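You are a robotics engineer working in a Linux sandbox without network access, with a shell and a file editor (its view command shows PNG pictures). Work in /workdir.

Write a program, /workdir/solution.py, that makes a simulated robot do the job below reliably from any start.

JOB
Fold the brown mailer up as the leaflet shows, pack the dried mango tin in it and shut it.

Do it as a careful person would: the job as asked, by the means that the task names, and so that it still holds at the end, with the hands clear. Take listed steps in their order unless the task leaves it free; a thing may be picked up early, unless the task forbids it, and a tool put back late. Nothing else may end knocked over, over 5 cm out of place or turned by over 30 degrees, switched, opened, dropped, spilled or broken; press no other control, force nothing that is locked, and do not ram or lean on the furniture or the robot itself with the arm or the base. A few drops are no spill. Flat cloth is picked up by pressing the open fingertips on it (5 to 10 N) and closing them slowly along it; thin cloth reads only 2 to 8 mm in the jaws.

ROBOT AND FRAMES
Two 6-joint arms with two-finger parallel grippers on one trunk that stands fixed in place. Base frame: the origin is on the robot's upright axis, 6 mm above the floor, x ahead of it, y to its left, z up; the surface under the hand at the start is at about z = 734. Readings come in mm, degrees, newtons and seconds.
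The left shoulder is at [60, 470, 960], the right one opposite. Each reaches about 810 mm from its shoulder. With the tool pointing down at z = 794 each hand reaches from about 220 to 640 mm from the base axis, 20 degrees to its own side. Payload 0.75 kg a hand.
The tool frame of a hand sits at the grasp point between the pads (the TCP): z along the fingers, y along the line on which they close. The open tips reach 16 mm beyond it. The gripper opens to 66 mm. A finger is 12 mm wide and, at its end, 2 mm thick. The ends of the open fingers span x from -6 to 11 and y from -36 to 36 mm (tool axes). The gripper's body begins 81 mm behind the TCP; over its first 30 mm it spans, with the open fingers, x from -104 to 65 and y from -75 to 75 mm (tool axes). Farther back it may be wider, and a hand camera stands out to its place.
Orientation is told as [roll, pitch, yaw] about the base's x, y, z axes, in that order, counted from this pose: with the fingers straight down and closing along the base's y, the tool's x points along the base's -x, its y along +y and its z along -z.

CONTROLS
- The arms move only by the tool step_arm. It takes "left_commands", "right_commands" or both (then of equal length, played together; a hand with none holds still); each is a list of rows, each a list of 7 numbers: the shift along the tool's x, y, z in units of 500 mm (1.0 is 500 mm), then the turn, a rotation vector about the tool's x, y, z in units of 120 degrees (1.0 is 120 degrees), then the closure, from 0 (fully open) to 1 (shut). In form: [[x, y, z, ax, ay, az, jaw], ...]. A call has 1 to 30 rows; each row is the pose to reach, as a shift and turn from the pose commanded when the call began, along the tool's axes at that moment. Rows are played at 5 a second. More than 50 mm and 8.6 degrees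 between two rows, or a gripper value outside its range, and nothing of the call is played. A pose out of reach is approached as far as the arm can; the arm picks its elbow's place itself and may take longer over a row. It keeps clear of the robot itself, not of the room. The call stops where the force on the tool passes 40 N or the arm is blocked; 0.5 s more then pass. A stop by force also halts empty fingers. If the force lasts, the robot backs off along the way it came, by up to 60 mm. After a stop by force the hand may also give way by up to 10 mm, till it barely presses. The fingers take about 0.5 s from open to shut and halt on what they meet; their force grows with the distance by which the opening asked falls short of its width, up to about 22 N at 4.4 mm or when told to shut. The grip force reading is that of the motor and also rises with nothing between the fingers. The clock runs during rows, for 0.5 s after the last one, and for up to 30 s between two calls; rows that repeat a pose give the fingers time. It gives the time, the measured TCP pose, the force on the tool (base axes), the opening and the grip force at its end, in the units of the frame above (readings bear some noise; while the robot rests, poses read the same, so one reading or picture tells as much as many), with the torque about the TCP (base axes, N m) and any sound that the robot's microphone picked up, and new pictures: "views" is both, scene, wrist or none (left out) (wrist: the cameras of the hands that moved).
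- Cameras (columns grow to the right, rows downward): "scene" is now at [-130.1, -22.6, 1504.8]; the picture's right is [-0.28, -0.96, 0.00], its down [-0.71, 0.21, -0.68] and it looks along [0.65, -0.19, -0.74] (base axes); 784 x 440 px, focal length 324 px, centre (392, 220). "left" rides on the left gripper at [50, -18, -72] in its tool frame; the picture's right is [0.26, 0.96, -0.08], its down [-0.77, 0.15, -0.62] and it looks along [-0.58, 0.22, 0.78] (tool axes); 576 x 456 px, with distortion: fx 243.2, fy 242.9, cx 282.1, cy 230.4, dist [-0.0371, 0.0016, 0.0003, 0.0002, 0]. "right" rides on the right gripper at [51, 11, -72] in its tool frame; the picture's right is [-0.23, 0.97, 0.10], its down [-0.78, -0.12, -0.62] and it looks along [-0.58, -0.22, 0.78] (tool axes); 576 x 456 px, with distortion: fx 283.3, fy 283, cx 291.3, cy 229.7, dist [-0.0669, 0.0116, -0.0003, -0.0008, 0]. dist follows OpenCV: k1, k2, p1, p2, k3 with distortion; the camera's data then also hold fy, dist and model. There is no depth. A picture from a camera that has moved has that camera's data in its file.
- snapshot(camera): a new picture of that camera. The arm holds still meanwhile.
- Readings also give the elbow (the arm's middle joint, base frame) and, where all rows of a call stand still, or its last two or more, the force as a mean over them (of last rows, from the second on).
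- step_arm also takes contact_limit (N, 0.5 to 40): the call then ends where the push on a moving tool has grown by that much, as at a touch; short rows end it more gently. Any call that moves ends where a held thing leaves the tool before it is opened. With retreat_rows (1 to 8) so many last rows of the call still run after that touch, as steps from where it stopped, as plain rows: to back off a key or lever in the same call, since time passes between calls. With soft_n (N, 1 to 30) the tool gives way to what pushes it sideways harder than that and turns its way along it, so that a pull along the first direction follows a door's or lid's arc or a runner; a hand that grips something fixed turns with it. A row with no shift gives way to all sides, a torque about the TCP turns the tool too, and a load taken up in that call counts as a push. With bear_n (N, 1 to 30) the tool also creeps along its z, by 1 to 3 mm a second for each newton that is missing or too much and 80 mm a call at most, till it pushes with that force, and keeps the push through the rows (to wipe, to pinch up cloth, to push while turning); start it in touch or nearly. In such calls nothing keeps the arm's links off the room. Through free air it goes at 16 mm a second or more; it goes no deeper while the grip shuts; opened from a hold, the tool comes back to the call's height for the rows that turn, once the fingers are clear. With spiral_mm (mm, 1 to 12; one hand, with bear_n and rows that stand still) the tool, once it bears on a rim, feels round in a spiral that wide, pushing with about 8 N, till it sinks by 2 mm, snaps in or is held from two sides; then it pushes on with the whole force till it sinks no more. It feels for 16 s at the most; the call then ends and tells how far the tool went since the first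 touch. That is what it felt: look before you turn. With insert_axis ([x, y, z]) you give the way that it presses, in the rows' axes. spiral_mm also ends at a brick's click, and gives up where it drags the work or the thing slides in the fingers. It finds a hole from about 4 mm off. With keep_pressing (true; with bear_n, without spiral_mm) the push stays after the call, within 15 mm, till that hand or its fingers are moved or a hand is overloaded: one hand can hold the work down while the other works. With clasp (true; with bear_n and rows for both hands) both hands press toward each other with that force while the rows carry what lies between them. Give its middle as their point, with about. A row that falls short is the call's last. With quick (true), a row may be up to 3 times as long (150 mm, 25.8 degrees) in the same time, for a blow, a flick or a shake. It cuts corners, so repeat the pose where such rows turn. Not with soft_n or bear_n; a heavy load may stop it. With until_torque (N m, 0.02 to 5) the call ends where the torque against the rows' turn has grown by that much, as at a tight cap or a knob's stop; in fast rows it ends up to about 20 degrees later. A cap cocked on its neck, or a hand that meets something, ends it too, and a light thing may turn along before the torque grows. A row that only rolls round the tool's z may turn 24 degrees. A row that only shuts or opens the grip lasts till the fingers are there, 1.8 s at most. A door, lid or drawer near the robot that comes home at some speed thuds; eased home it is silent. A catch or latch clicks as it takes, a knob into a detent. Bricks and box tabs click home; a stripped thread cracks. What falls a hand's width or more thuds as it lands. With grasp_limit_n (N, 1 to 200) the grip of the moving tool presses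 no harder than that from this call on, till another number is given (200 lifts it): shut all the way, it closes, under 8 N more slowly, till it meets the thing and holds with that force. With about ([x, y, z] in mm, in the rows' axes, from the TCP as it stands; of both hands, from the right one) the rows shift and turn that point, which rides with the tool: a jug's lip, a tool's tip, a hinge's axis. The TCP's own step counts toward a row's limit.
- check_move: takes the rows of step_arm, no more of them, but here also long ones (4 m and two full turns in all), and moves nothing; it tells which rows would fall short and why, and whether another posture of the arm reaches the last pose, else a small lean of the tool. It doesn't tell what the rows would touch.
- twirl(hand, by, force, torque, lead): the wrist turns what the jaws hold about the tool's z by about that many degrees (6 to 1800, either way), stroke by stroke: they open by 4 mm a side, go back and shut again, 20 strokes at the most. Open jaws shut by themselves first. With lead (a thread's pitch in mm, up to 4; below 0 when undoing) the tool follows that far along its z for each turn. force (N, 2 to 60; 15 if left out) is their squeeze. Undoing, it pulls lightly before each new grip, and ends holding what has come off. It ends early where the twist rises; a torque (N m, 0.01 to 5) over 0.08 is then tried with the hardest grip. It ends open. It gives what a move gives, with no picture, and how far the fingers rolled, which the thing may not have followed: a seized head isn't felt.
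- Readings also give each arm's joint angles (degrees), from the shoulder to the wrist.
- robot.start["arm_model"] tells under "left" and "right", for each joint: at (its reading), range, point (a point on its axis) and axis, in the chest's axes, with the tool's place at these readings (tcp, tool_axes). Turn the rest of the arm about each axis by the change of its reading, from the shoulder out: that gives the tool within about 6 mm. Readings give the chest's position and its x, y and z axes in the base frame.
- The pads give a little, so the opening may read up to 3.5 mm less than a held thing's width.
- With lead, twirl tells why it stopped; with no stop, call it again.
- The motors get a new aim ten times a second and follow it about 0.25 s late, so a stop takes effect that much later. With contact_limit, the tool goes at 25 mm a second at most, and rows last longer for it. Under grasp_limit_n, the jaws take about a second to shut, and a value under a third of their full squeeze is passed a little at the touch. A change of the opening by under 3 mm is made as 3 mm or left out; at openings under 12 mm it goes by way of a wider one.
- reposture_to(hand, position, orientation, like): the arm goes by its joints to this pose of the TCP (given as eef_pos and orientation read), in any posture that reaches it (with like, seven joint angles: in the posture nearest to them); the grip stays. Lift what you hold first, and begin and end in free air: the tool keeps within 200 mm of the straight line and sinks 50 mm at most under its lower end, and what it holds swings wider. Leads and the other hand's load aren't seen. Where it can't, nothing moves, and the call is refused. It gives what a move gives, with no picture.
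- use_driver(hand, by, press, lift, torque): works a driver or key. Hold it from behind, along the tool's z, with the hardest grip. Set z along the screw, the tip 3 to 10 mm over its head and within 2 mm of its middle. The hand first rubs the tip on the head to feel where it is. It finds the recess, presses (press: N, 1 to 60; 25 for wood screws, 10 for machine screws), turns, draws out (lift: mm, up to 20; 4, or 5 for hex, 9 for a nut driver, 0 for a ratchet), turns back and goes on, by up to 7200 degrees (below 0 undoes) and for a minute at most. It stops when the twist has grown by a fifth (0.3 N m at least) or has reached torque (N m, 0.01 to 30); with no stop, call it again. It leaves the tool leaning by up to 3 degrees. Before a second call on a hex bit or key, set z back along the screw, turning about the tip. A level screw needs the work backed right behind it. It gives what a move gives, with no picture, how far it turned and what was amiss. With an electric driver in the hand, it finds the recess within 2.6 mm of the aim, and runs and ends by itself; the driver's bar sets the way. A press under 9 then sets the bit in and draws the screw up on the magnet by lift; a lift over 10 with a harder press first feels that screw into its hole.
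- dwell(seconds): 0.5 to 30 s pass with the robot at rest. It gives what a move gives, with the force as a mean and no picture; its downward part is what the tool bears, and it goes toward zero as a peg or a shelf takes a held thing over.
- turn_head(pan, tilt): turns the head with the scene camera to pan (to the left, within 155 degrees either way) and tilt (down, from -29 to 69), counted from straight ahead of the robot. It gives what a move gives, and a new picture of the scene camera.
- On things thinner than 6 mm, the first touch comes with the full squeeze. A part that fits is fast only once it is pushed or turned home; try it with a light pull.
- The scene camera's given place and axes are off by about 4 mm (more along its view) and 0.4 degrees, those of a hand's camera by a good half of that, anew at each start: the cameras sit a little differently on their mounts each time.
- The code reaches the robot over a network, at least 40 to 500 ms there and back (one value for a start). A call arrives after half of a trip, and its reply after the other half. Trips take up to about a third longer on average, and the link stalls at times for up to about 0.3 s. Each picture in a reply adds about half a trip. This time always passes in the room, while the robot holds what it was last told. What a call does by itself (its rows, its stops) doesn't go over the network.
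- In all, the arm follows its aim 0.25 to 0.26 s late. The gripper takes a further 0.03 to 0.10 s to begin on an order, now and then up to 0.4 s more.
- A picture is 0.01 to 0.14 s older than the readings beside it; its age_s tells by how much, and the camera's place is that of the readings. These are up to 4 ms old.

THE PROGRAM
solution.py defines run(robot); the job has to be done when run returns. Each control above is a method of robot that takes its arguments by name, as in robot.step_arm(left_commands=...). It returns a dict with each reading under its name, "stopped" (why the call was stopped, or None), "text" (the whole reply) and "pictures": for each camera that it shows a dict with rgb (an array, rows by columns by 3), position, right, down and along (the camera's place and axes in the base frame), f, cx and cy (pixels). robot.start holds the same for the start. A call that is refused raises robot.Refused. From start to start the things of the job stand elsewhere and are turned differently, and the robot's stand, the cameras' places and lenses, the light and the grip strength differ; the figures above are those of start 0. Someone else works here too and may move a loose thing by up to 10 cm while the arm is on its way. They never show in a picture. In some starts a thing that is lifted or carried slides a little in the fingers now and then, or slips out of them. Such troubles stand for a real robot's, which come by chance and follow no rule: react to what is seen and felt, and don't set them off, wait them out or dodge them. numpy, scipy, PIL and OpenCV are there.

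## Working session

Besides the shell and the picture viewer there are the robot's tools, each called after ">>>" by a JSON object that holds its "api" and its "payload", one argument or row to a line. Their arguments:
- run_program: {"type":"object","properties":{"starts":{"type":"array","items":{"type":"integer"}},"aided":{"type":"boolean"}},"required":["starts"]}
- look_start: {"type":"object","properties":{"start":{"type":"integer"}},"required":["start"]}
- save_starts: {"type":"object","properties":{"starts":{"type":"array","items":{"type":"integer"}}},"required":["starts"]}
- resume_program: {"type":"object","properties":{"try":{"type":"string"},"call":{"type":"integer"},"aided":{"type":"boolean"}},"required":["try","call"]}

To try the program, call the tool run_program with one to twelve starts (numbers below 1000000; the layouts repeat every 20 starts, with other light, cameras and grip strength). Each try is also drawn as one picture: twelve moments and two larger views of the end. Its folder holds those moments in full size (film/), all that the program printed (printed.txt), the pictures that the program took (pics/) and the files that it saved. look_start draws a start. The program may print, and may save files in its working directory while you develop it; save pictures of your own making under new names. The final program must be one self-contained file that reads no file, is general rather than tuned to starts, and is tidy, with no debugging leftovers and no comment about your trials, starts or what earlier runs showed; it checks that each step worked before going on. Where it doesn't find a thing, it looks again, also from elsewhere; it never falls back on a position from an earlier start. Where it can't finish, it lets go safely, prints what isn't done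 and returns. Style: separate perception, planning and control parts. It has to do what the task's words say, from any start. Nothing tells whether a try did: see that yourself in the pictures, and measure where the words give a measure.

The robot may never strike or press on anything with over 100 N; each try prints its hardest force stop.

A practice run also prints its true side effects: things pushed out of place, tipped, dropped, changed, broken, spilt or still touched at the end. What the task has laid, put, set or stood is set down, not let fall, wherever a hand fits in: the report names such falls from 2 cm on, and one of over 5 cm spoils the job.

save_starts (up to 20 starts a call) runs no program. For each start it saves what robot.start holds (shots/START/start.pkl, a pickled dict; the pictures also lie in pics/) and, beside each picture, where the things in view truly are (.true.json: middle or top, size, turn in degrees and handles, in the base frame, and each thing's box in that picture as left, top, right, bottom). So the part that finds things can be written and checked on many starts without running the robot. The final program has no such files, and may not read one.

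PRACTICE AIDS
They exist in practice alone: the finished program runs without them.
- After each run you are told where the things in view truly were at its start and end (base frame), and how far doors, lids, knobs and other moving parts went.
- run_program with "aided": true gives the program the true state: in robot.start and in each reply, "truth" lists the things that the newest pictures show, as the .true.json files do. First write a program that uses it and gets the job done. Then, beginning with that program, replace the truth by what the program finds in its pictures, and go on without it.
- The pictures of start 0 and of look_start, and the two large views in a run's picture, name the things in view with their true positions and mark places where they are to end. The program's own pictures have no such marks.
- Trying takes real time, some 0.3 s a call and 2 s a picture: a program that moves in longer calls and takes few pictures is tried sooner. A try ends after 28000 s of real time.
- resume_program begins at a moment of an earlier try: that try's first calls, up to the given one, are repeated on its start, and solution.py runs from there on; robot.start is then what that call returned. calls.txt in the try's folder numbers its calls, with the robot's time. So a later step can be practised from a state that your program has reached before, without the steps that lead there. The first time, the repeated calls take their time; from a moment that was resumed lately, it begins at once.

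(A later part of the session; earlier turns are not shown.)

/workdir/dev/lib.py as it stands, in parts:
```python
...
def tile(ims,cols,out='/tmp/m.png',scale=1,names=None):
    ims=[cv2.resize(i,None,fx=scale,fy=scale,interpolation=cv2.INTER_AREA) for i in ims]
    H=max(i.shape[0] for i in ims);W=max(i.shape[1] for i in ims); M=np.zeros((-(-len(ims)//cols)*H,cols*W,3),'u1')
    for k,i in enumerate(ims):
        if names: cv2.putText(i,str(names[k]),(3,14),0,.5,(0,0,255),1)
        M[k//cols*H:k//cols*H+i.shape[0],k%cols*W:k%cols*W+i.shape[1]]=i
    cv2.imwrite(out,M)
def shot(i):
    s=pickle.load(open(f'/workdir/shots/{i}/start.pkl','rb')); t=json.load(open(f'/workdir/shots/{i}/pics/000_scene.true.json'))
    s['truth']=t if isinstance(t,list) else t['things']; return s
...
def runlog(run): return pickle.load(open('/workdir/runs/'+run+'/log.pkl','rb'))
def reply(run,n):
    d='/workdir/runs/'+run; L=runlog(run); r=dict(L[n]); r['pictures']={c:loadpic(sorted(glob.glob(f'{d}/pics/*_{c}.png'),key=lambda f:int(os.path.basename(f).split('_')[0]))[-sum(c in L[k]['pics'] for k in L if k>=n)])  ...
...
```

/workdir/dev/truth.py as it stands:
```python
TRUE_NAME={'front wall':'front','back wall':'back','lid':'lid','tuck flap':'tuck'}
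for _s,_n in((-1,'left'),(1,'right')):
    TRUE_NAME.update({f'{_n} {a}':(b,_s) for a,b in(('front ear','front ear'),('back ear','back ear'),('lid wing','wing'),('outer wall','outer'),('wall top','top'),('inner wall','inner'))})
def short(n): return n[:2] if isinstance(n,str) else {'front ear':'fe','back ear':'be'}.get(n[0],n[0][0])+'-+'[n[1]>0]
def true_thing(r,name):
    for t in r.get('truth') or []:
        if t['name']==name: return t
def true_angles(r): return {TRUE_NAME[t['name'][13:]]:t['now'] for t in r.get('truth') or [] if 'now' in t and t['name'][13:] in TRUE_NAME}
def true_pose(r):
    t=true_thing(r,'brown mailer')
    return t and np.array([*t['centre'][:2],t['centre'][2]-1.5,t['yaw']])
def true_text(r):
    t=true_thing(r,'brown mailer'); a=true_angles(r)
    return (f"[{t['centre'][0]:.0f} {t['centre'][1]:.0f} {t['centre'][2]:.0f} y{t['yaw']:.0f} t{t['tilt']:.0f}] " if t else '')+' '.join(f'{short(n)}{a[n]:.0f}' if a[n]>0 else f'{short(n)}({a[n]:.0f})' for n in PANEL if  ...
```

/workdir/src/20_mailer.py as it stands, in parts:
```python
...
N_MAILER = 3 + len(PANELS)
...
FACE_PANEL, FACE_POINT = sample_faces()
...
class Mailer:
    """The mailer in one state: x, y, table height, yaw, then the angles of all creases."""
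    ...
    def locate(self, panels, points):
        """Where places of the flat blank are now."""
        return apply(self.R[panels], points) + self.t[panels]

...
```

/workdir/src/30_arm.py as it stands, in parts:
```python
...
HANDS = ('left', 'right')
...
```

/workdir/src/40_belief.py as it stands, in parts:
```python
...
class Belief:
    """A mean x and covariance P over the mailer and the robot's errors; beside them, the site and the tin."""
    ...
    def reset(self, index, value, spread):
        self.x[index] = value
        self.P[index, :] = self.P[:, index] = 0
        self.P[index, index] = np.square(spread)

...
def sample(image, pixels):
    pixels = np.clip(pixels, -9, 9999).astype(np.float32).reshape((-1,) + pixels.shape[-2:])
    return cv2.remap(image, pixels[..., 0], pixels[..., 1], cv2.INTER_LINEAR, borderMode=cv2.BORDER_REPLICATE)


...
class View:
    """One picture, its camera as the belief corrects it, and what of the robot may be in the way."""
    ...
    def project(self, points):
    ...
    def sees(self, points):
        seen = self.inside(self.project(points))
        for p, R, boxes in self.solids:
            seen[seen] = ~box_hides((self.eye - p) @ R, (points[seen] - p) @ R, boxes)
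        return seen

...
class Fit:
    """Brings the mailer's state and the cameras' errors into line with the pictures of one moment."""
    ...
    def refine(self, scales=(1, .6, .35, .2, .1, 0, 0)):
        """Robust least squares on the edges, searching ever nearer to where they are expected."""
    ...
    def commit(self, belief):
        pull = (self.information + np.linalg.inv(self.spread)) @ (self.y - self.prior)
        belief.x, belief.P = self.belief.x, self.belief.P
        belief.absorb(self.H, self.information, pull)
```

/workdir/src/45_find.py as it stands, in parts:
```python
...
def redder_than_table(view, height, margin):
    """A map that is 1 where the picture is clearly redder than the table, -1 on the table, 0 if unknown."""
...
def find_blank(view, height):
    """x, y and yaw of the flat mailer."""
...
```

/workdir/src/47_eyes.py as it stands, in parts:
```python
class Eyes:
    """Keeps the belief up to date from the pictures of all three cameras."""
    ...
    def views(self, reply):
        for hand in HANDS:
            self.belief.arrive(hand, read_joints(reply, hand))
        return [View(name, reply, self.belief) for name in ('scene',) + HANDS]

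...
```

```bash
cd /workdir && cat src/50_plan.py; sed -n 300,312p src/70_job.py
```

```text
# ======================================================================================
# Planning: the paths of the fingers, in the mailer's own frame
# ======================================================================================
HOLD, FEEL, CREASE_TORQUE = 20., 4., 1.3
HOVER, AJAR = 25., 7.
WALL_RADIUS, EARS_TOUCH = 38., 136.
EARS = [(ear, side) for side in (1, -1) for ear in ('front ear', 'back ear')]
LID_UP = {'back': 7, 'lid': 3}
WALLS_UP = {'front': 87, 'back': 77, 'lid': -12, 'tuck': 50, **dict(zip(EARS, (-12, -4) * 2))}


def attitude(hand, heading=0., lean=0., back=0., spin=0.):
    """Tool axes: leaning to the hand's own side and back toward the robot, then turned by heading."""
    s = SIDE[hand]
    return about(Z, heading) @ about(X, -s * lean) @ about(Y, -back) @ about(Z, -s * spin) * [-1, 1, -1]


def rest_pose(hand):
    return Pose(np.array([270, 370 * SIDE[hand], 975.]), attitude(hand, spin=70), OPEN)


def watch_pose(hand, focus):
    return Pose(np.array([max(focus[0] - 25, 290), focus[1] + 190 * SIDE[hand], focus[2] + 180]),
                attitude(hand, 0, 34, -3, 70), OPEN)


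def hand_at(mailer, direction):
    """The hand on the side to which this direction of the mailer points."""
    return 'left' if (mailer.axes @ direction)[1] > 0 else 'right'


def in_world(pose, mailer):
    return Pose(mailer.world(pose.p), mailer.axes @ pose.R, pose.gap, mailer.axes @ pose.push)


def in_mailer(pose, mailer):
    return Pose(mailer.local(pose.p), mailer.axes.T @ pose.R, pose.gap, mailer.axes.T @ pose.push)


def shifted(pose, shift):
    return Pose(pose.p + shift, pose.R, pose.gap)


def tin_grip(hand, place, height, lean):
    """Across the tin's width, leaning along its length."""
    R = attitude(hand, place[2] - 90, lean, spin=90)
    return Pose(np.r_[place[:2], height + 21] + 11 * R[:, 2], R, OPEN)


def tray_grip(hand, mailer, flip, lean):
    return in_mailer(tin_grip(hand, mailer.place + flip * Z, mailer.origin[2], lean), mailer)


class Hinge:
    """Polar coordinates round one crease, at some place along it."""

    def __init__(self, mailer, name, along):
        own, panel = mailer.unplaced(), PANELS[PANEL[name]]
        self.centre = own.locate(panel.parent, panel.pivot + along * abs(np.cross(panel.out, Z)))
        self.out, self.up = own.R[panel.parent] @ panel.out, own.R[panel.parent][:, 2]
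        self.torque = CREASE_TORQUE * np.ptp(panel.outline @ np.cross(panel.out, Z)[:2])

    def radial(self, angle):
        return cos(angle) * self.out + sin(angle) * self.up

    def at(self, radius, angle, behind=0.):
        return self.centre + radius * self.radial(angle) - behind * self.radial(angle + 90)


def spatula(hand, out, tip, gap=OPEN, push=np.zeros(3), lean=54, back=0):
    """A hand that leans toward out, with the tip of its lower finger at tip."""
    R = attitude(hand, atan2(out[1], out[0]) - 90 * SIDE[hand], lean, back)
    return Pose(tip - SIDE[hand] * R[:, 1] * gap / 2, R, gap, push)


def fold_pose(hand, hinge, radius, angle, gap=AJAR):
    """Push a flap round its crease, against its spring."""
    return spatula(hand, hinge.out, hinge.at(radius, angle, 2), gap, hinge.radial(angle + 90) * hinge.torque / radius)


def fold_path(hand, hinge, radius, first, last, count=None, gap=AJAR):
    angles = np.linspace(first, last, count or int(abs(last - first) / 15) + 2)
    return [fold_pose(hand, hinge, radius, angle, gap) for angle in angles]


def prise_paths(hand, lean, force):
    """Slide along the table against the end of the flat lid; lift it by friction; let go."""
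    hinge, lever, arc = Hinge(FLAT, 'back', 0), 210, 160

    def pose(beyond, rise, inward=0., upward=0., lean=lean):
        angle = rise / lever / RAD
        return spatula(hand, Y, hinge.at(lever + beyond, angle), lean=lean,
                       push=upward * hinge.radial(angle + 90) - inward * hinge.radial(angle))

    lift = [pose(-5, 2 * share - 1, force, FEEL * (share - 1)) for share in np.linspace(.2, 1, 6) ** 2]
    lift += [pose(-5 - 2 * share, arc * share, force, hinge.torque / lever * min(4 * share, 1))
             for share in np.linspace(np.sqrt(2.5 / arc), 1, 9) ** 2]
    return [pose(9, 0, 0, -FEEL), pose(-5, -1, force, -FEEL)], lift, [pose(14, arc * .9), pose(16, 22, lean=54)]


def bending_path(hand, mailer, reach, height):
    """Reach under the end of the lid at this height, and bend the lid up so that it stays off the table."""
    hinge = Hinge(mailer, 'back', 0)
    return ([spatula(hand, Y, hinge.at(reach + beyond, 0) + height * Z) for beyond in (60, 8)]
            + fold_path(hand, hinge, reach, 10, 40, gap=OPEN)
            + [spatula(hand, Y, hinge.at(reach + beyond, 7)) for beyond in (2, 75)])


def chain_path(hand, mailer):
    """Lift the end of the lid till the hand fits under it;
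    then get down to its crease, where a push bends the back wall."""
    hinge, bends = Hinge(mailer, 'back', 14), ((63, 30), (60, 50), (54, 70), (WALL_RADIUS, 90))
    return ([spatula(hand, Y, hinge.at(radius, 0) + 5.5 * Z, AJAR) for radius in (195, 153)]
            + fold_path(hand, hinge, 148, 12, 76)
            + [spatula(hand, Y, hinge.at(radius, angle), AJAR) for radius, angle in ((108, 46), (72, 25))]
            + [fold_pose(hand, hinge, radius, angle) for radius, angle in bends])


def front_wall_path(hand, hinge):
    """Reach under the front wall and bend it inward till its ears touch the sides."""
    return ([spatula(hand, -Y, hinge.at(radius, 0) + 3 * Z) for radius in (70, 38)]
            + fold_path(hand, hinge, 38, 12, 26, gap=OPEN)
            + fold_path(hand, hinge, 41, 45, 130, gap=40) + overfold_path(hand, hinge)[:1])


def overfold_path(hand, hinge):
    """Bend a wall far enough inward to spring back upright; toward the end its ears ride up on the side walls."""
    path = fold_path(hand, hinge, WALL_RADIUS, EARS_TOUCH, 150, 4)
    return [pose._replace(push=pose.push * load) for pose, load in zip(path, (1, 1.5, 1.8, 1.8))]


def release_path(hand, hinge):
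    """Let a wall spring back, and come away from behind it."""
    return [spatula(hand, hinge.out, hinge.at(radius, angle, 3), AJAR)
            for radius, angle in ((37, 125), (37, 90), (60, 35), (110, 20))]


def wall_pinch(hand, mailer, lean=0):
    """Astride the top of the front wall."""
    top = Hinge(mailer, 'front', -45 * SIDE[hand]).at(54, mailer['front'])
    return Pose(top - 20 * Z, attitude(hand, 90, lean, spin=90), 0)


def tilted(pose, side):
    """Lift the mailer a little, one of its sides more than the other."""
    return Pose(pose.p + 15 * Z, about(Y, -3 * side) @ pose.R, pose.gap)


def ear_path(hand, mailer, ear):
    """Reach low behind an ear, sweep it far enough round to spring back square, and leave upward."""
    hinge = Hinge(mailer, ear, 76 if ear[0] == 'back ear' else -76)
    out, rise, path = ear[1] * X, 40 * max(hinge.up[2] - cos(WALLS_UP['back']), 0), []
    for angle in np.linspace(mailer[ear] - 22 - rise, 162, 12):
        back = np.interp(angle, (30, 120), (0, 15) if ear[0] == 'back ear' else (18, 0))
        height = max(np.interp(angle, (0, 80, 160), (11, 16, 13)) + rise * sin(angle), 6)
        tip = np.r_[hinge.at(40, angle, 2 + 4 * abs(cos(angle)))[:2], height]
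        path.append(spatula(hand, out, tip, AJAR, hinge.radial(angle + 90) * hinge.torque / 40, 48, back))
    entry = [shifted(path[0], (beyond + rise) * out + height * Z) for beyond, height in ((34, 30), (28, 0))]
    return entry + path + [shifted(path[-3], 50 * Z + 10 * out)]


def clamp_path(hand, mailer, side):
    """Pinch one back ear, bare or inside its wall, and push it down to draw the back wall upright; ease off; let go."""
    ear, first, path = PANEL['back ear', side], mailer['back'], []
    upright = FLAT.bent({'back': 90, ('back ear', side): 90})
    R = upright.R[ear].T @ attitude(hand, 90 - 90 * side - 90 * SIDE[hand], 0, 22, 180)
    for wall, rise, gap, down in ((0, 50, 36, 0), (0, 0, 36, 0), (0, 0, 0, 0), (88, 0, 0, 4), (88, 0, 0, 14),
                                  (85, -3, 0, 0), (85, -3, 36, 0), (85, 55, 36, 0)):
        own = mailer.unplaced().bent({'back': max(wall, first)})
        path.append(Pose(own.locate(ear, [120 * side, 79, CARD / 2]) + rise * Z, own.R[ear] @ R, gap, -down * Z))
    return path


def loosen_path(hand, side):
    """Reach under a side that is held off the table, and bend it so that it stays off."""
    hinge, out = Hinge(FLAT, ('outer', side), -30), side * X
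    path = [spatula(hand, out, hinge.at(radius, 0) + 5 * Z) for radius in (132, 96)]
    return path + fold_path(hand, hinge, 94, 14, 55, gap=OPEN) + [spatula(hand, out, hinge.at(135, 32))]


def standing_path(hand, mailer, side):
    """Stand a side up, by its far part while it is straight and by its outer wall once it is bent;
    then open the jaws so that the lower finger passes well outside its top creases."""
    hinge, out = Hinge(FLAT, ('outer', side), -20), side * X
    if mailer['top', side] + mailer['inner', side] > 30:
        path = fold_path(hand, hinge, 40, mailer['outer', side], 85)
        return [shifted(path[0], 45 * out)] + path + [spatula(hand, out, np.array([99 * side, -20, 40]), 25)]
    return ([spatula(hand, out, hinge.at(radius, 0) + 5 * Z, AJAR) for radius in (135, 100)]
            + [fold_pose(hand, hinge, radius, angle) for radius, angle in ((90, 20), (82, 45), (78, 68), (70, 88))]
            + [spatula(hand, out, np.array([107 * side, -20, 44]), 42, -2 * out)])


def rolling_paths(hand, side):
    """Astride a standing side: tip its upper part over; roll that down and squeeze; rock it, should its tabs
    catch on the floor; stroke them into the slots; let go."""
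    def astride(*rows):
        return [spatula(hand, side * X, np.array([u * side, v, z]), gap, -push * side * X - down * Z, lean, back)
                for u, v, z, gap, lean, back, push, down in rows]

    return (astride((92, -20, 37, 55, 54, 0, 3, 0), (92, -20, 30, 51, 32, 6, 3, 2), (92, -20, 30, 51, 32, 6, 1, 2)),
            astride((92, -18, 27, 45, 18, 12, 1, 2), (92, -15, 21, 42, 8, 17, .5, 2), (92, -14, 13, 34, 3, 17, 0, 2),
                    (92, -14, 12, 20, 2, 17, 0, 1), (88, -14, 12, 0, 0, 17, 0, 1)),
            astride((88, -14, 13, 0, 9, 17, 0, 0), (88, -14, 12, 0, 0, 17, 0, 1)),
            astride((88, -14, 11, 0, 0, 17, 0, 10), (88, -12, 6, 0, 0, 17, 0, 16)),
            astride((100, -12, 9, 24, 0, 17, 0, 0), (112, -12, 11, OPEN, 0, 17, 0, 0),
                    (112, -20, 95, OPEN, 4, 17, 0, 0)))


def seat_path(hand, side):
    """Press on the inner edge of a rolled side's top with the back of a finger; its tip could wedge in the crease."""
    return [spatula(hand, side * X, np.array([72 * side, 0, z]), 0, -down * Z, 45, 10)
            for z, down in ((78, 0), (52, 8), (50, 27))]


def prop_path(hand, side):
    """Press on the floor, then straighten up till the side of the gripper props the lid."""
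    spot, heading = np.array([4 * side, -10, CARD + 1]), 90 - 90 * side - 90 * SIDE[hand]
    return [Pose(spot, attitude(hand, heading, 20, back, 90), 0, -HOLD * Z) for back in (13, 0)]


def wing_path(hand, mailer, side):
    """Reach behind a wing and sweep it round, following the lid as it gives way; then come back out."""
    def pose(angle, radius, load):
        lid = min(mailer['lid'], np.interp(angle, (95, 160), (mailer['lid'], -30)))
        hinge = Hinge(mailer.bent({'lid': lid}), ('wing', side), 165)
        push = load * hinge.radial(angle + 90) * hinge.torque / radius
        return spatula(hand, side * X, hinge.at(radius, angle, 2 + 5 * abs(cos(angle))), AJAR, push, 56,
                       np.interp(angle, (60, 140), (0, 12)))

    angles = np.linspace(mailer['wing', side] - 25, 160, 13)
    path = [pose(angle, np.interp(angle, (90, 160), (31, 35)), k > 0) for k, angle in enumerate(angles)]
    return [shifted(path[0], 35 * side * X)] + path, [pose(120, 34, 0), pose(80, 34, 0), pose(40, 60, 0)]


def packing_path(grip, side):
    """Take the tin low to the side of the tray, just over the wall, tilted clear of the lid and its wing,
    and down to the floor."""
    return [Pose(grip.p + [u * side, v, z], about(X, tilt) @ grip.R, 0, -down * Z) for u, v, z, tilt, down in (
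        (185, -38, 16, 0, 0), (175, -38, 74, 13, 0), (20, -38, 74, 13, 0), (0, -12, 72, 13, 0), (0, -6, 35, 8, 0),
        (0, 0, 12, 2, 0), (0, 2, CARD, 0, 6))]


def carried(pose, last):
    """The tin's bottom and axes with the hand at pose, if it lies in the middle of the tray with the hand at last."""
    axes = pose.R @ last.R.T
    return Pose(pose.p + axes @ (CARD * Z - last.p), axes)


def stray_grip(grip, pose):
    """A grip on the tin in the middle of the tray, carried over to where the tin lies."""
    (middle, home), (axes, _) = tin_frames([pose, 0 * pose])
    return Pose(middle + axes @ (grip.p + CARD * Z - home), axes @ grip.R, OPEN)


def lies_packed(pose):
    """Whether the tin lies flat in the tray, clear of where the wings and the tuck come down."""
    if pose is None or abs(pose[3]) > 8:
        return False
    u, v, _ = tin_corners(pose[:3], 0).T
    return abs(u).max() < 75 and v.min() > -46


def lies_against_wall(pose):
    """Whether the tin lies flat in the tray with no room for a finger at its side."""
    return abs(pose[3]) <= 8 and abs(pose[1]) > 14


def lid_pose(hand, tip, gap, tilt, lean, push=np.zeros(3)):
    """Jaws across the lid's creases, with the tip of the front finger at tip."""
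    R = about(X, tilt)
    return Pose(tip + R[:, 1] * gap / 2, R @ attitude(hand, 90, lean, spin=90), gap, push)


def nudging_path(hand, pose):
    """Press on the tin's top and slide it to the middle of the tray."""
    start, goal = (np.r_[spot, CARD + TIN[2]] for spot in (pose[:2], (0, 0)))
    return [lid_pose(hand, tip, 0, 10, 28, pull * unit(goal - start) - 6 * Z) for tip, pull in ((start, 0), (goal, 3))]


def shutting_path(hand, mailer):
    """Come down astride the lid's end so that one finger bends the tuck in; twist both down till the tuck is inside."""
    lids, tucks, gaps, downs, tilts, leans = np.array([
        (-40, mailer['tuck'], 55, 0, 6, 35), (-8, 80, 55, 2, 2, 30), (-3, 100, 50, 4, 2, 27), (4, 111, 35, 5, 8, 25),
        (16, 115, 34, 5, 20, 22), (30, 119, 33, 4, 28, 18), (45, 121, 34, 3, 30, 15), (58, 120, 36, 2, 33, 12),
        (70, 116, 38, 2, 38, 10)]).T
    path = [lid_pose(hand, Hinge(mailer.bent({'lid': lid}), 'tuck', -15 * SIDE[hand]).at(33, tuck, 2), gap,
                     np.interp(lid, lids, tilts), np.interp(lid, lids, leans), -down * Z)
            for lid, tuck, gap, down in zip(np.maximum(lids, mailer['lid']), tucks, gaps, downs)]
    return [shifted(path[0], 25 * Z)] + path


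def pressing_path(hand):
    """Swing the front finger off the tuck while the other one presses the lid home."""
    rows = (-17, 77, 40, 22, 3), (-19, 71, 54, 6, 4), (-22, 57, 56, 0, 6), (-22, 55, 56, 0, 14)
    return [lid_pose(hand, np.array([-15 * SIDE[hand], v, z]) - about(X, tilt)[:, 1] * gap, gap, tilt, 12, -down * Z)
            for v, z, gap, tilt, down in rows]


def braced(holder, path, share=.5):
    """The holding hand pushes back against a share of what the working hand pushes along the table."""
    return [holder._replace(push=holder.push - share * pose.push * [1, 1, 0]) for pose in path]
        self.follow({other: [pinch, pinch._replace(gap=40)]})
        self.lift_off([other], 45)

    def roll_side(self, side):
        """Roll a side over its ears, while the other hand holds the back wall upright by the opposite ear."""
        hand = hand_at(self.mailer, side * X)
        other = OTHER[hand]
        self.approach({hand: shifted(standing_path(hand, self.mailer, side)[0], 10 * Z),
                       other: clamp_path(other, self.mailer, -side)[0]})
        *clamp, firm, easy, free, away = [in_world(pose, self.mailer) for pose in clamp_path(other, self.mailer, -side)]
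        self.arms.move({other: clamp[:3]}, stride=8, pause=2)
        self.arms.move({other: clamp[3:] + [firm]}, stride=5)
        self.belief.loosen(5, 4)
```

```bash
cd /workdir && grep -n "def wing_trials" -A14 src/55_choose.py; grep -n "def lid_trials" -A8 src/55_choose.py;  grep -n "def packing_trials" -A10 src/55_choose.py; grep -n "def holder" -A28 src/55_choose.py; grep -n "def roomier_station" -A20 src/55_choose.py; grep -n "def land" -A28 src/60_control.py; cat dev/harness.py dev/mk.sh dev/full.py
```

```text
313:def wing_trials(side, mailer):
314-    hand = hand_at(mailer, side * X)
315-    working = wing_path(hand, mailer, side)[0][::13]
316-    return [(hand, pose) for pose in working] + [(OTHER[hand], prop_path(OTHER[hand], -side)[0])]
317-
318-
319-def lid_trials(mailer):
320-    hand = 'left' if mailer.origin[1] > 0 else 'right'
321-    path = shutting_path(hand, mailer)
322-    return [(hand, pose) for pose in path[:2] + path[3::3] + pressing_path(hand)[-1:]]
323-
324-
325-def packing_trials(mailer):
326-    """The lid must still be in reach if packing pushes the tray back a little."""
327-    return [(hand, shifted(pose, 12 * Y)) for hand, pose in lid_trials(mailer)[:2]] + lid_trials(mailer)[2:]
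319:def lid_trials(mailer):
320-    hand = 'left' if mailer.origin[1] > 0 else 'right'
321-    path = shutting_path(hand, mailer)
322-    return [(hand, pose) for pose in path[:2] + path[3::3] + pressing_path(hand)[-1:]]
323-
324-
325-def packing_trials(mailer):
326-    """The lid must still be in reach if packing pushes the tray back a little."""
327-    return [(hand, shifted(pose, 12 * Y)) for hand, pose in lid_trials(mailer)[:2]] + lid_trials(mailer)[2:]
325:def packing_trials(mailer):
326-    """The lid must still be in reach if packing pushes the tray back a little."""
327-    return [(hand, shifted(pose, 12 * Y)) for hand, pose in lid_trials(mailer)[:2]] + lid_trials(mailer)[2:]
328-
329-
330-def drag_paths(spots, states):
331-    """Each hand presses on its spot, pulls along against the table's friction and keeps the blank taut."""
332-    paths, middle = {}, np.mean(list(spots.values()), 0)
333-    for hand, spot in spots.items():
334-        paths[hand] = [drag_pose(hand, b, spot)._replace(
335-            push=4 * unit(b.world(spot) - a.world(spot)) + b.axes @ unit(spot - middle) * 1.5 - 12 * Z)
124:    def holder(self, hand, spots, states, other_poses):
125-        """How to press on one of these spots, clear of the other hand and of the card as it moves."""
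126-        mailer = states[0]
127-        other = thinned(np.vstack([body(OTHER[hand], in_world(pose, mailer)) for pose in other_poses]))
128-        card = thinned(np.vstack([state.surface() for state in states] + [self.tin_points()]))
129-        card = card[card[:, 2] > mailer.origin[2] + 10]
130-
131-        def cost(pose):
132-            pose = in_world(pose, mailer)
133-            return (self.effort(hand, [pose, shifted(pose, HOVER * Z)]) + crowding(hand, pose, other, 30) / 4
134-                    + crowding(hand, pose, card, 16) / 2)
135-
136-        options = [Pose(np.r_[spot, CARD + 1], attitude(hand, -mailer.yaw, lean, back), 0, -HOLD * Z)
137-                   for spot, lean, back in product(spots, (40, 30, 20, 10, 0), (0, 15))]
138-        return min(options, key=cost)
139-
140-    def turning_place(self, goal):
141-        """The blank's state at the place nearest to goal where it has room to turn to the goal's yaw."""
142-        yaws = wrap(self.belief.mailer.yaw - goal.yaw) * np.linspace(0, 1, 9)
143-
144-        def cost(shift):
145-            return norm(shift) / 3 + max(map(self.footing, [goal] + [slid(goal, shift, yaw) for yaw in yaws]))
146-
147-        return slid(goal, min(grid(np.arange(-75, 151, 25), np.arange(-150, 151, 25), [0]), key=cost), 0)
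148-
149-    def drag(self, goal):
150-        """The next stroke that slides the flat blank toward goal: a spot for each hand, and the blank's states."""
151-        mailer, goal = self.belief.mailer, self.turning_place(goal)
152-        shift, yaw = goal.world(BLANK_MIDDLE) - mailer.world(BLANK_MIDDLE), wrap(goal.yaw - mailer.yaw)
222:    def roomier_station(self, trials):
223-        """A place for the tray that is clearly better for these trials than where it lies, or None."""
224-        mailer, tin = self.belief.mailer, self.tin_points()
225-        state = self.station(mailer, trials, tin, self.cramp(mailer, trials(mailer), tin) - 30)[1]
226-        return state if state and remoteness(mailer, state) > .5 else None
227-
228-    def tin_hold(self, places):
229-        """The cheapest way of holding the tin at each of these places in turn: its cost, hand, flip and lean."""
230-        options = []
231-        for hand, flip, lean in product(HANDS, (0, 180), (-20, 0, 10, 20, 30)):
232-            poses = [tin_grip(hand, place + flip * Z, self.belief.x[2], lean) for place in places]
233-            rolls = [solve_joints(hand, pose.p, pose.R)[0][5] for pose in poses]
234-            cost = self.effort(hand, poses + [shifted(pose, 70 * Z) for pose in poses]) + abs(lean) / 5
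235-            options.append((cost + np.abs(rolls).max() / 30 + lack(-np.ptp(rolls), -150), hand, flip, lean))
236-        return min(options)
237-
238-    def packing_grip(self, pose):
239-        """The hand and its grip, in the mailer's frame, that take the tin from this pose to the tray's middle."""
240-        mailer = self.belief.mailer
241-        card = thinned(mailer.surface())
242-
138:    def land(self, poses):
139-        """Lower the fingertips till they bear on what lies at these poses, and learn their height from it."""
140-        depths = dict.fromkeys(poses, 4)
141-        while max(depths.values()) < 20:
142-            self.move({hand: [shifted(pose, -depths[hand] * Z)] for hand, pose in poses.items()}, stride=9)
143-            floating = [hand for hand in poses if not self.bears(hand)]
144-            if not floating:
145-                for hand, pose in poses.items():
146-                    if self.actual(hand).p[2] > pose.p[2] + 10:
147-                        raise Setback(f'the {hand} hand came down on something')
148-                for hand, height in [(hand, pose.p[2] - self.belief.x[2]) for hand, pose in poses.items()]:
149-                    self.belief.touch(hand, read_joints(self.reply, hand), height)
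150-                return
151-            depths.update({hand: depths[hand] + 3 for hand in floating})
152-        raise Setback('the fingers found nothing to bear on')
153-
154-    def pictures(self):
155-        """Hold still, and take a picture with each camera."""
156-        self.play({hand: [(drive.q, drive.gap, drive.push)] for hand, drive in self.drives.items()}, views='both')
157-        return self.reply
158-
159-    def play(self, steps, pause=0, laden=False, **options):
160-        """Send the steps in as few calls as may be, and carry on where a call ends early for a harmless reason."""
161-        length = max(map(len, steps.values())) + pause
162-        steps = {hand: rows + rows[-1:] * (length - len(rows)) for hand, rows in steps.items()}
163-        first = 0
164-        while first < length:
165-            for hand, rows in steps.items():
166-                options[hand + '_commands'] = copy(self.drives[hand]).rows(rows[first:first + ROWS_PER_CALL])
# ---------------- development harness (not part of the final program)
import pickle,os,sys,traceback,time
from copy import deepcopy
class Tap:
    verbose=False
    def __init__(s,robot,n=0): s._r=robot; s.start=robot.start; s.Refused=robot.Refused; s.n=n; s.log={}; s.keep(robot.start); s.job=None
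    def keep(s,r): s.last=r; s.log[s.n]={**{k:v for k,v in r.items() if k not in('pictures','arm_model')},'v2':1,'v3':1,'pics':list(r.get('pictures') or [])}
    def snap(s):
        j=s.job
        if j:
            b=dict(j.belief.__dict__); b['P']=b['P'].copy(); b['x']=b['x'].copy(); b['last_tip']=dict(b['last_tip']); b['site']=b['site'] and b['site'].__dict__; b['tin_aloft']=None
            s.log[s.n]['state']=(b,{h:deepcopy(d.__dict__) for h,d in j.arms.drives.items()},{k:(('M',v.state) if isinstance(v,Mailer) else ('V',deepcopy(v))) for k,v in j.__dict__.items() if k not in('robot','belief','arms','eyes','plan') and not callable(v)})
    def __getattr__(s,name):
        def f(**k):
            s.snap(); quiet=k.get('views')
            if Tap.verbose>=2 and name=='step_arm' and not quiet: k['views']='scene' if Tap.verbose==2 else 'both'
            r=getattr(s._r,name)(**k); s.n+=1; s.keep(r); s.log[s.n]['call']=(name,k)
            for l in r['text'].split('\n'):
                if any(w in l for w in('sound','heard','leant','out of reach','stopped','click')): print('   !',s.n,l[:170])
            if Tap.verbose and name=='step_arm' and not quiet:
                j=s.job; m=j.mailer
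                def one(h):
                    p,R=j.belief.true_pose(h,read_joints(r,h)); w=r[h+'_width']; I=lambda v:','.join(str(int(round(x))) for x in v)
                    e=(p-j.belief.true_pose(h,s.aims[h])[0])@m.axes if h in s.__dict__.get('aims',{}) else 0*p
                    return f"{h[0]}({I(m.local(p+SIDE[h]*R[:,1]*w/2))})e({I(e)})w{w:.0f} F({I(np.array(r[h+'_wrist_force'])@m.axes)})"
                note(*[one(h) for h in HANDS if h+'_commands' in k ])
            return r
        return f
TAP=None
_rows=Drive.rows
def _rw(self,steps):
    if TAP and len(steps): TAP.__dict__.setdefault('aims',{})[self.hand]=steps[-1][0]
    return _rows(self,steps)
Drive.rows=_rw
def note(*a):
    print(f"#{TAP.n} {TAP.last['time']:.0f}s",*a,'|',true_text(TAP.last))
def belief_text(m): return f"[{m.origin[0]:.0f} {m.origin[1]:.0f} {m.origin[2]+1.5:.0f} y{wrap(m.yaw):.0f}] "+' '.join(f'{short(n)}{m[n]:.0f}' if m[n]>0 else f'{short(n)}({m[n]:.0f})' for n in list(PANEL)[1:] if abs(m[n])>2)
_track=Eyes.track
def _tr(self,*a,**k):
    try: f=_track(self,*a,**k)
    except Setback as e: note('LOOK FAILED',e); raise
    note(f'look q{f.quality:.2f}',belief_text(self.belief.mailer)); return f
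Eyes.track=_tr
_att=Job.attempt
def _at(self,step):
    print(f'STEP #{TAP.n} {TAP.last["time"]:.0f}s {step.name}'); _att(self,step)
    m=self.mailer; a=true_angles(TAP.last)
    print('  =>',true_text(TAP.last) if a else belief_text(m),'WRONG '*any(abs(m[n]-a[n])>9 for n in a)+' '.join(f'{short(n)}{m[n]:.0f}' for n in a if abs(m[n]-a[n])>9))
Job.attempt=_at
def restore(j,log,n):
    b,_,o=log[n]['state']; d=log[n-(0 if 'v2' in log[n] else 1)]['state'][1]; j.belief.__dict__.update(deepcopy(b))
    if b['site']: j.belief.site=Site.__new__(Site); j.belief.site.__dict__.update(b['site'])
    for h in HANDS:
        j.arms.drives[h].__dict__.update(d[h])
        if 'v3' not in log[n]: dr=j.arms.drives[h]; dr.assume(dr.q+JOINT_SAG+JOINT_FRICTION*dr.sense+dr.load)
        if log[n]['stopped'] and 'v2' not in log[n]: j.arms.drives[h].anchor(log[n])
    for k,(t,v) in o.items(): setattr(j,k,Mailer(v) if t=='M' else v)
def run(robot):
    global TAP
    np.set_printoptions(suppress=True,precision=1,linewidth=200)
    TAP=Tap(robot,RESUME[1] if RESUME else 0)
    try:
        j=TAP.job=Job(TAP)
        if RESUME: restore(j,pickle.load(open(f'/workdir/runs/{RESUME[0]}/log.pkl','rb')),RESUME[1])
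        main(j)
    except Exception: print(''.join(l+'\n' for l in traceback.format_exc().split('\n')[4:] if '^^' not in l))
    TAP.snap(); pickle.dump(TAP.log,open('log.pkl','wb')); print(' '*2500)
#!/bin/bash
# usage: mk.sh [run call] < experiment
cd /workdir/dev; (cat ../src/*.py truth.py harness.py; if [ -n "$1" ]; then echo "RESUME=('$1',$2)"; else echo RESUME=None; fi; cat -) > ../solution.py; python3 -c "exec(open('../solution.py').read())"
ATTEMPTS=8
def main(j):
    try:
        if not RESUME: j.survey()
        j.complete()
        print('\nSTEP END',[s.name for s in j.undone()])
    except Setback as e:
        print('\nSTEP END GIVING UP',e); traceback.print_exc(file=sys.stdout); j.back_off()
    j.travel({hand: rest_pose(hand) for hand in HANDS})
    j.robot.turn_head(pan=150,tilt=-25)
```

```bash
cd /workdir && cat > /tmp/a.py <<'E'
exec(open('/workdir/dev/lib.py').read())
L=runlog('129_start1019')
print([(k,L[k]['pics']) for k in L if L[k]['pics']])
E
python3 /tmp/a.py; ls runs/129_start1019/pics | head -50
```

```text
[(0, ['scene', 'right', 'left']), (2, ['scene', 'right', 'left']), (4, ['scene']), (5, ['scene', 'right', 'left']), (7, ['scene']), (8, ['scene', 'right', 'left']), (9, ['scene']), (11, ['scene']), (12, ['scene', 'right', 'left']), (13, ['scene']), (15, ['scene']), (16, ['scene', 'right', 'left']), (18, ['scene'])]
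000_left.json
000_left.png
000_right.json
000_right.png
000_scene.json
000_scene.png
002_left.json
002_left.png
002_right.json
002_right.png
002_scene.json
002_scene.png
004_scene.json
004_scene.png
005_left.json
005_left.png
005_right.json
005_right.png
005_scene.json
005_scene.png
007_scene.json
007_scene.png
008_left.json
008_left.png
008_right.json
008_right.png
008_scene.json
008_scene.png
009_scene.json
009_scene.png
011_scene.json
011_scene.png
012_left.json
012_left.png
012_right.json
012_right.png
012_scene.json
012_scene.png
013_scene.json
013_scene.png
015_scene.json
015_scene.png
016_left.json
016_left.png
016_right.json
016_right.png
016_scene.json
016_scene.png
018_scene.json
018_scene.png
```

```bash
cd /workdir && cat > /tmp/a.py <<'E'
exec(open('/workdir/dev/lib.py').read())
r=reply('129_start1019',5)
ims=[]
for c in ('scene','left','right'):
    rgb=r['pictures'][c]['rgb']; ims.append(rgb[...,::-1].copy())
v=View('scene',r,Belief())
def g(a,lo,hi): return np.dstack([np.uint8(np.clip((a-lo)/(hi-lo),0,1)*255)]*3)
ims=[ims[0],g(v.cues['redness'],-.05,.25),g(v.cues['warmth'],-.05,.5),g(v.logs[...,1]-v.logs[...,2],-.05,.3)]
tile(ims,2)
print(v.white, v.rgb.reshape(-1,3).max(0))
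E
python3 /tmp/a.py
```

```text
236.5 [255. 255. 255.]
```

View /tmp/m.png

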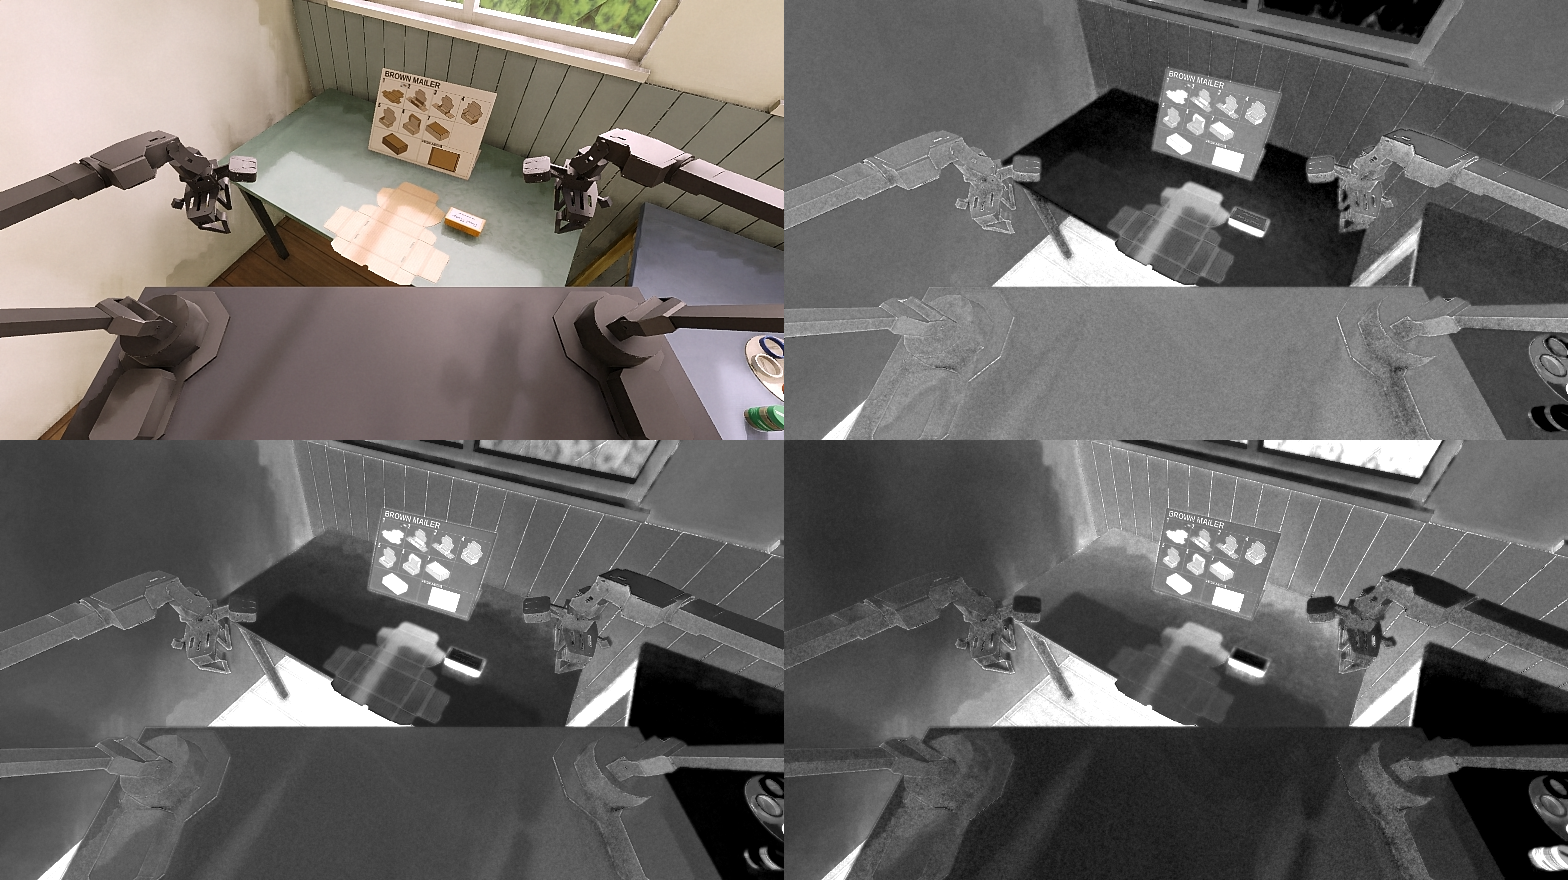

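```bash
cd /workdir && cat > /tmp/a.py <<'E'
exec(open('/workdir/dev/lib.py').read())
ims=[]
for n in (5,8,12,16):
    r=reply('129_start1019',n)
    b=Belief(); e=Eyes(b); views=e.views(r)
    print(n,find_blank(views[0],740), true_text(r))
    m=redder_than_table(views[0],740,.08)
    ims.append(cv2.resize(np.dstack([np.uint8((m[::-1,::-1]+1)*127)]*3),None,fx=2,fy=2))
    creases=np.zeros(N_MAILER-4)
    b.reset(b.part['mailer'],np.r_[380,24,740,-120,creases],np.r_[12,10,14,3,creases+.3])
    for ch in (views[:1],views):
        f=Fit(b,ch,{}); f.refine(); print('   q',f.quality,f.y[:4]); f.commit(b)
tile(ims,2)
E
python3 /tmp/a.py
```

```text
5 [490. -25. 153.] [380 24 732 y-120 t0] 
   q 0.5760869565217391 [ 379.25   23.62  737.89 -119.89]
   q 0.627906976744186 [ 378.42   22.69  732.1  -119.95]
8 [490. -30. 150.] [380 24 732 y-120 t0] 
   q 0.6254545454545455 [ 379.7    21.99  737.03 -119.87]
   q 0.6694078947368421 [ 378.4    21.37  730.73 -119.91]
12 [ 840. -240.   -3.] [380 24 732 y-120 t0] 
   q 0.6413043478260869 [ 380.29   24.92  737.34 -119.95]
   q 0.4689655172413793 [ 377.49   22.21  732.18 -120.04]
16 [ 850. -240.    0.] [380 24 732 y-120 t0] 
   q 0.5854545454545454 [ 379.05   23.36  738.62 -119.85]
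   q 0.6811320754716981 [ 378.16   22.63  732.76 -119.85]
```

View /tmp/m.png

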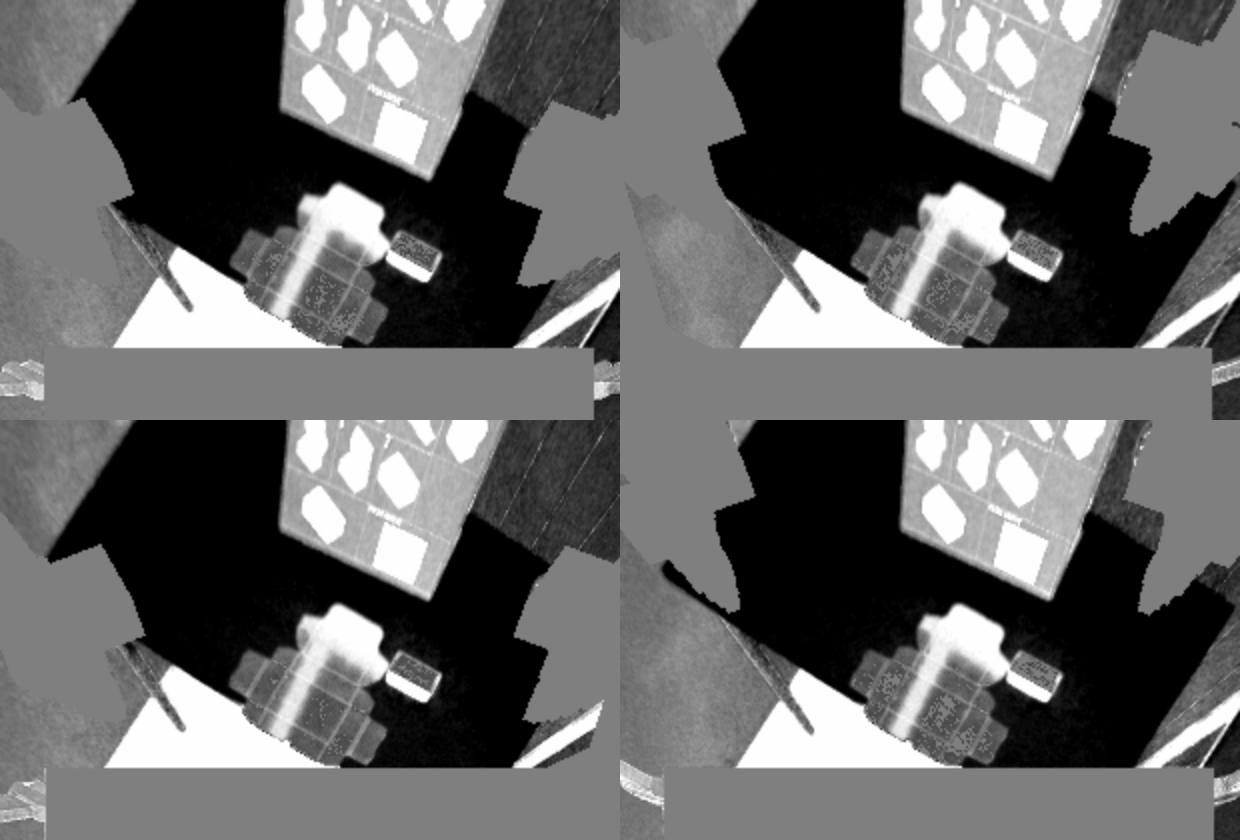

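```bash
cd /workdir && nproc && ls dev && cat dev/truth.py | head -40 && cat > /tmp/a.py <<'E'
exec(open('/workdir/dev/lib.py').read())
r=reply('129_start1019',5)
a=r['pictures']['scene']['rgb'].astype(float)
for nm,(x,y) in dict(card_sun=(400,250),card_shade=(420,195),table_sun=(310,190),table_shade=(340,150),table_sun2=(470,265),leaflet=(440,90),wall=(100,50)).items(): print(nm,a[y-3:y+4,x-3:x+4].mean((0,1)),a[y-3:y+4,x-3:x+4].std((0,1)))
tile([r['pictures'][c]['rgb'][::-1,::-1,::-1].copy() for c in HANDS],2)
E
python3 /tmp/a.py
```

```text
2
base0.py
brief.py
camu.py
clamps.py
crop.py
ctl0.py
drags.py
drops.py
e_back.py
e_side.py
exp0.py
fits.pkl
full.py
grasps.py
harness.py
kin0.py
last.sh
lib.py
maps.py
meanimg.py
mk.sh
model0.py
mont.py
outline.py
over.py
parks.py
pics.py
pre_side.py
resid.py
seg.sh
show.py
slips.py
st.py
steps.sh
sub.py
survey.py
t1.py
t10.py
t11.py
t12.py
t13.py
t14.py
t15.py
t16.py
t2.py
t20.py
t21.py
t22.py
t23.py
t3.py
t4.py
t5.py
t6.py
t7.py
t8.py
t9.py
tin_in.py
tineval.py
tinset.py
tinshow.py
tintrace.py
tinview.py
tr.py
truth.py
variants.py
walls.py
wings.py
TRUE_NAME={'front wall':'front','back wall':'back','lid':'lid','tuck flap':'tuck'}
for _s,_n in((-1,'left'),(1,'right')):
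    TRUE_NAME.update({f'{_n} {a}':(b,_s) for a,b in(('front ear','front ear'),('back ear','back ear'),('lid wing','wing'),('outer wall','outer'),('wall top','top'),('inner wall','inner'))})
def short(n): return n[:2] if isinstance(n,str) else {'front ear':'fe','back ear':'be'}.get(n[0],n[0][0])+'-+'[n[1]>0]
def true_thing(r,name):
    for t in r.get('truth') or []:
        if t['name']==name: return t
def true_angles(r): return {TRUE_NAME[t['name'][13:]]:t['now'] for t in r.get('truth') or [] if 'now' in t and t['name'][13:] in TRUE_NAME}
def true_pose(r):
    t=true_thing(r,'brown mailer')
    return t and np.array([*t['centre'][:2],t['centre'][2]-1.5,t['yaw']])
def true_text(r):
    t=true_thing(r,'brown mailer'); a=true_angles(r)
    return (f"[{t['centre'][0]:.0f} {t['centre'][1]:.0f} {t['centre'][2]:.0f} y{t['yaw']:.0f} t{t['tilt']:.0f}] " if t else '')+' '.join(f'{short(n)}{a[n]:.0f}' if a[n]>0 else f'{short(n)}({a[n]:.0f})' for n in PANEL if n in a and abs(a[n])>2)
card_sun [254.37 239.47 227.1 ] [0.92 1.98 1.98]
card_shade [206.86 164.88 126.31] [3.95 4.15 4.18]
table_sun [209.16 208.8  203.9 ] [1.73 1.41 1.53]
table_shade [137.04 141.71 127.04] [7.8  7.29 7.22]
table_sun2 [211.08 208.84 205.16] [1.88 1.78 1.72]
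leaflet [187.1  161.96 140.43] [26.46 25.97 25.79]
wall [232.71 215.96 208.57] [1.31 1.32 1.41]
```

View /tmp/m.png

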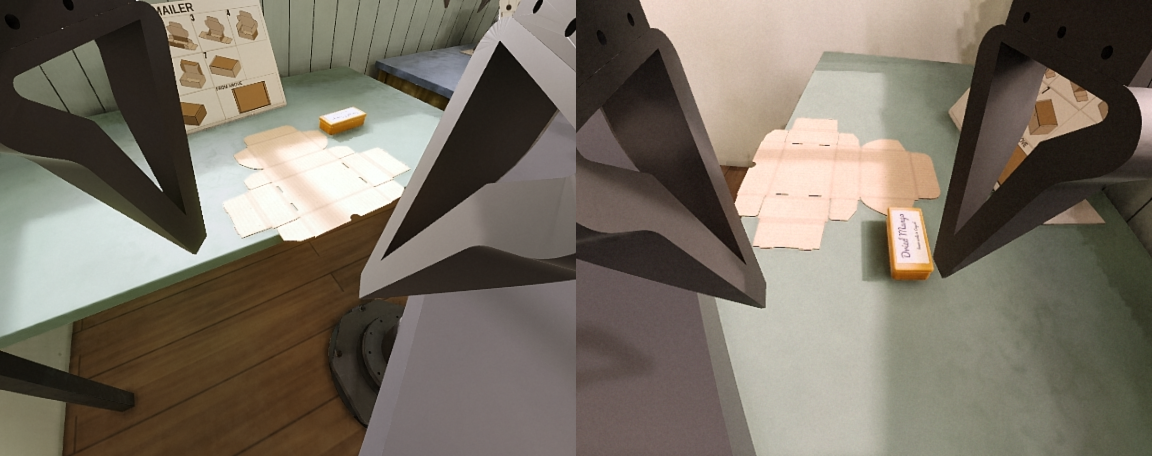

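```bash
cd /workdir && cat dev/survey.py; cat > /tmp/a.py <<'E'
exec(open('/workdir/dev/lib.py').read())
# how bright is the card in each saved start?
rows=[]
for i in range(100):
    s=shot(i); p=true_pose(s); b=Belief()
    if p is None: continue
    m=Mailer(np.r_[p,np.zeros(N_MAILER-4)]); out=[]
    for c in ('scene',)+HANDS:
        v=View(c,s,b); P=m.locate(FACE_PANEL,FACE_POINT); P=P[v.sees(P)]
        if len(P)<30: out+=[0,0]; continue
        col=sample(v.rgb,v.project(P)[None])[0]; out+=[np.percentile(col[:,0],80),np.percentile(col[:,1],80)]
    rows.append([i]+out)
rows=np.array(rows); print(rows[np.argsort(-rows[:,2])][:25].astype(int))
E
python3 /tmp/a.py
```

```text
exec(open('/workdir/dev/lib.py').read())
ims=[];names=[]
R=[(a,reply(*a.split(':')[:1],int(a.split(':')[1]))) if ':' in a else (a,shot(int(a))) for a in sys.argv[1:]]
for name,s in R:
    b=Belief(); T=true_pose(s); t0=time.time()
    ok=[find_fingers(View(h,s,b),b,s) for h in HANDS]
    V=[View(n,s,b) for n in('scene','left','right')]
    x,y,yaw=find_blank(V[0],740)
    b.reset(np.arange(N_MAILER),np.r_[x,y,740,yaw,np.zeros(16)],[12,10,14,3]+[.3]*16)
    f=Fit(b,V[:1]); f.refine(); f.commit(); q0=f.quality
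    f=Fit(b,V); f.refine(); f.commit()
    st=Site(V,b.mailer); st.tin=find_tin(V,b.x[2],st.free); t=true_thing(s,'dried mango tin')
    print(name,all(ok),round(f.quality,2),None if st.tin is None else np.r_[st.tin[:2]-t['centre'][:2],wrap(st.tin[2]-t['yaw'],180)].round(1),round(time.time()-t0),end=' ; ')
    im=np.clip(sample(V[0].rgb,V[0].project(map_points(b.x[2])))[...,::-1]*240/V[0].white,0,255).astype('u1').copy()
    for m,c in((st.depth>0,(255,0,0)),(st.from_leaflet(map_points(0),0)<0,(0,0,255))): im[m&grown(~m,1)]=c
    ims.append(im[::-1,::-1].copy()); names.append(name)
tile(ims,5,names=names)
[[ 54 255 254 178 182 244 225]
 [ 63 255 250 211 188 219 208]
 [ 43 254 237 238 191 255 245]
 [ 81 254 237 244 243 207 206]
 [ 92 254 229 232 210 255 241]
 [ 83 236 229 217 191   0   0]
 [ 18 241 224 197 179 232 211]
 [ 87 239 223 251 236 246 237]
 [  3 233 222 227 191 222 208]
 [ 11 238 221 255 250 254 229]
 [ 22 234 216 222 195 222 207]
 [ 42 254 216 230 204 201 176]
 [ 78 247 215 239 222 255 255]
 [ 36 247 214 249 249 255 244]
 [ 82 232 212 237 211 230 193]
 [  6 214 211 184 171 200 194]
 [ 98 218 210 213 203 214 205]
 [ 14 225 210 209 185   0   0]
 [ 61 212 209 216 200 213 200]
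 [  0 232 207 210 194 205 192]
 [ 32 218 207 213 193 226 198]
 [ 67 218 206 238 199 229 208]
 [ 90 219 205 166 148 200 174]
 [ 49 212 204 221 194 250 222]
 [ 64 240 203 237 195 212 192]]
```

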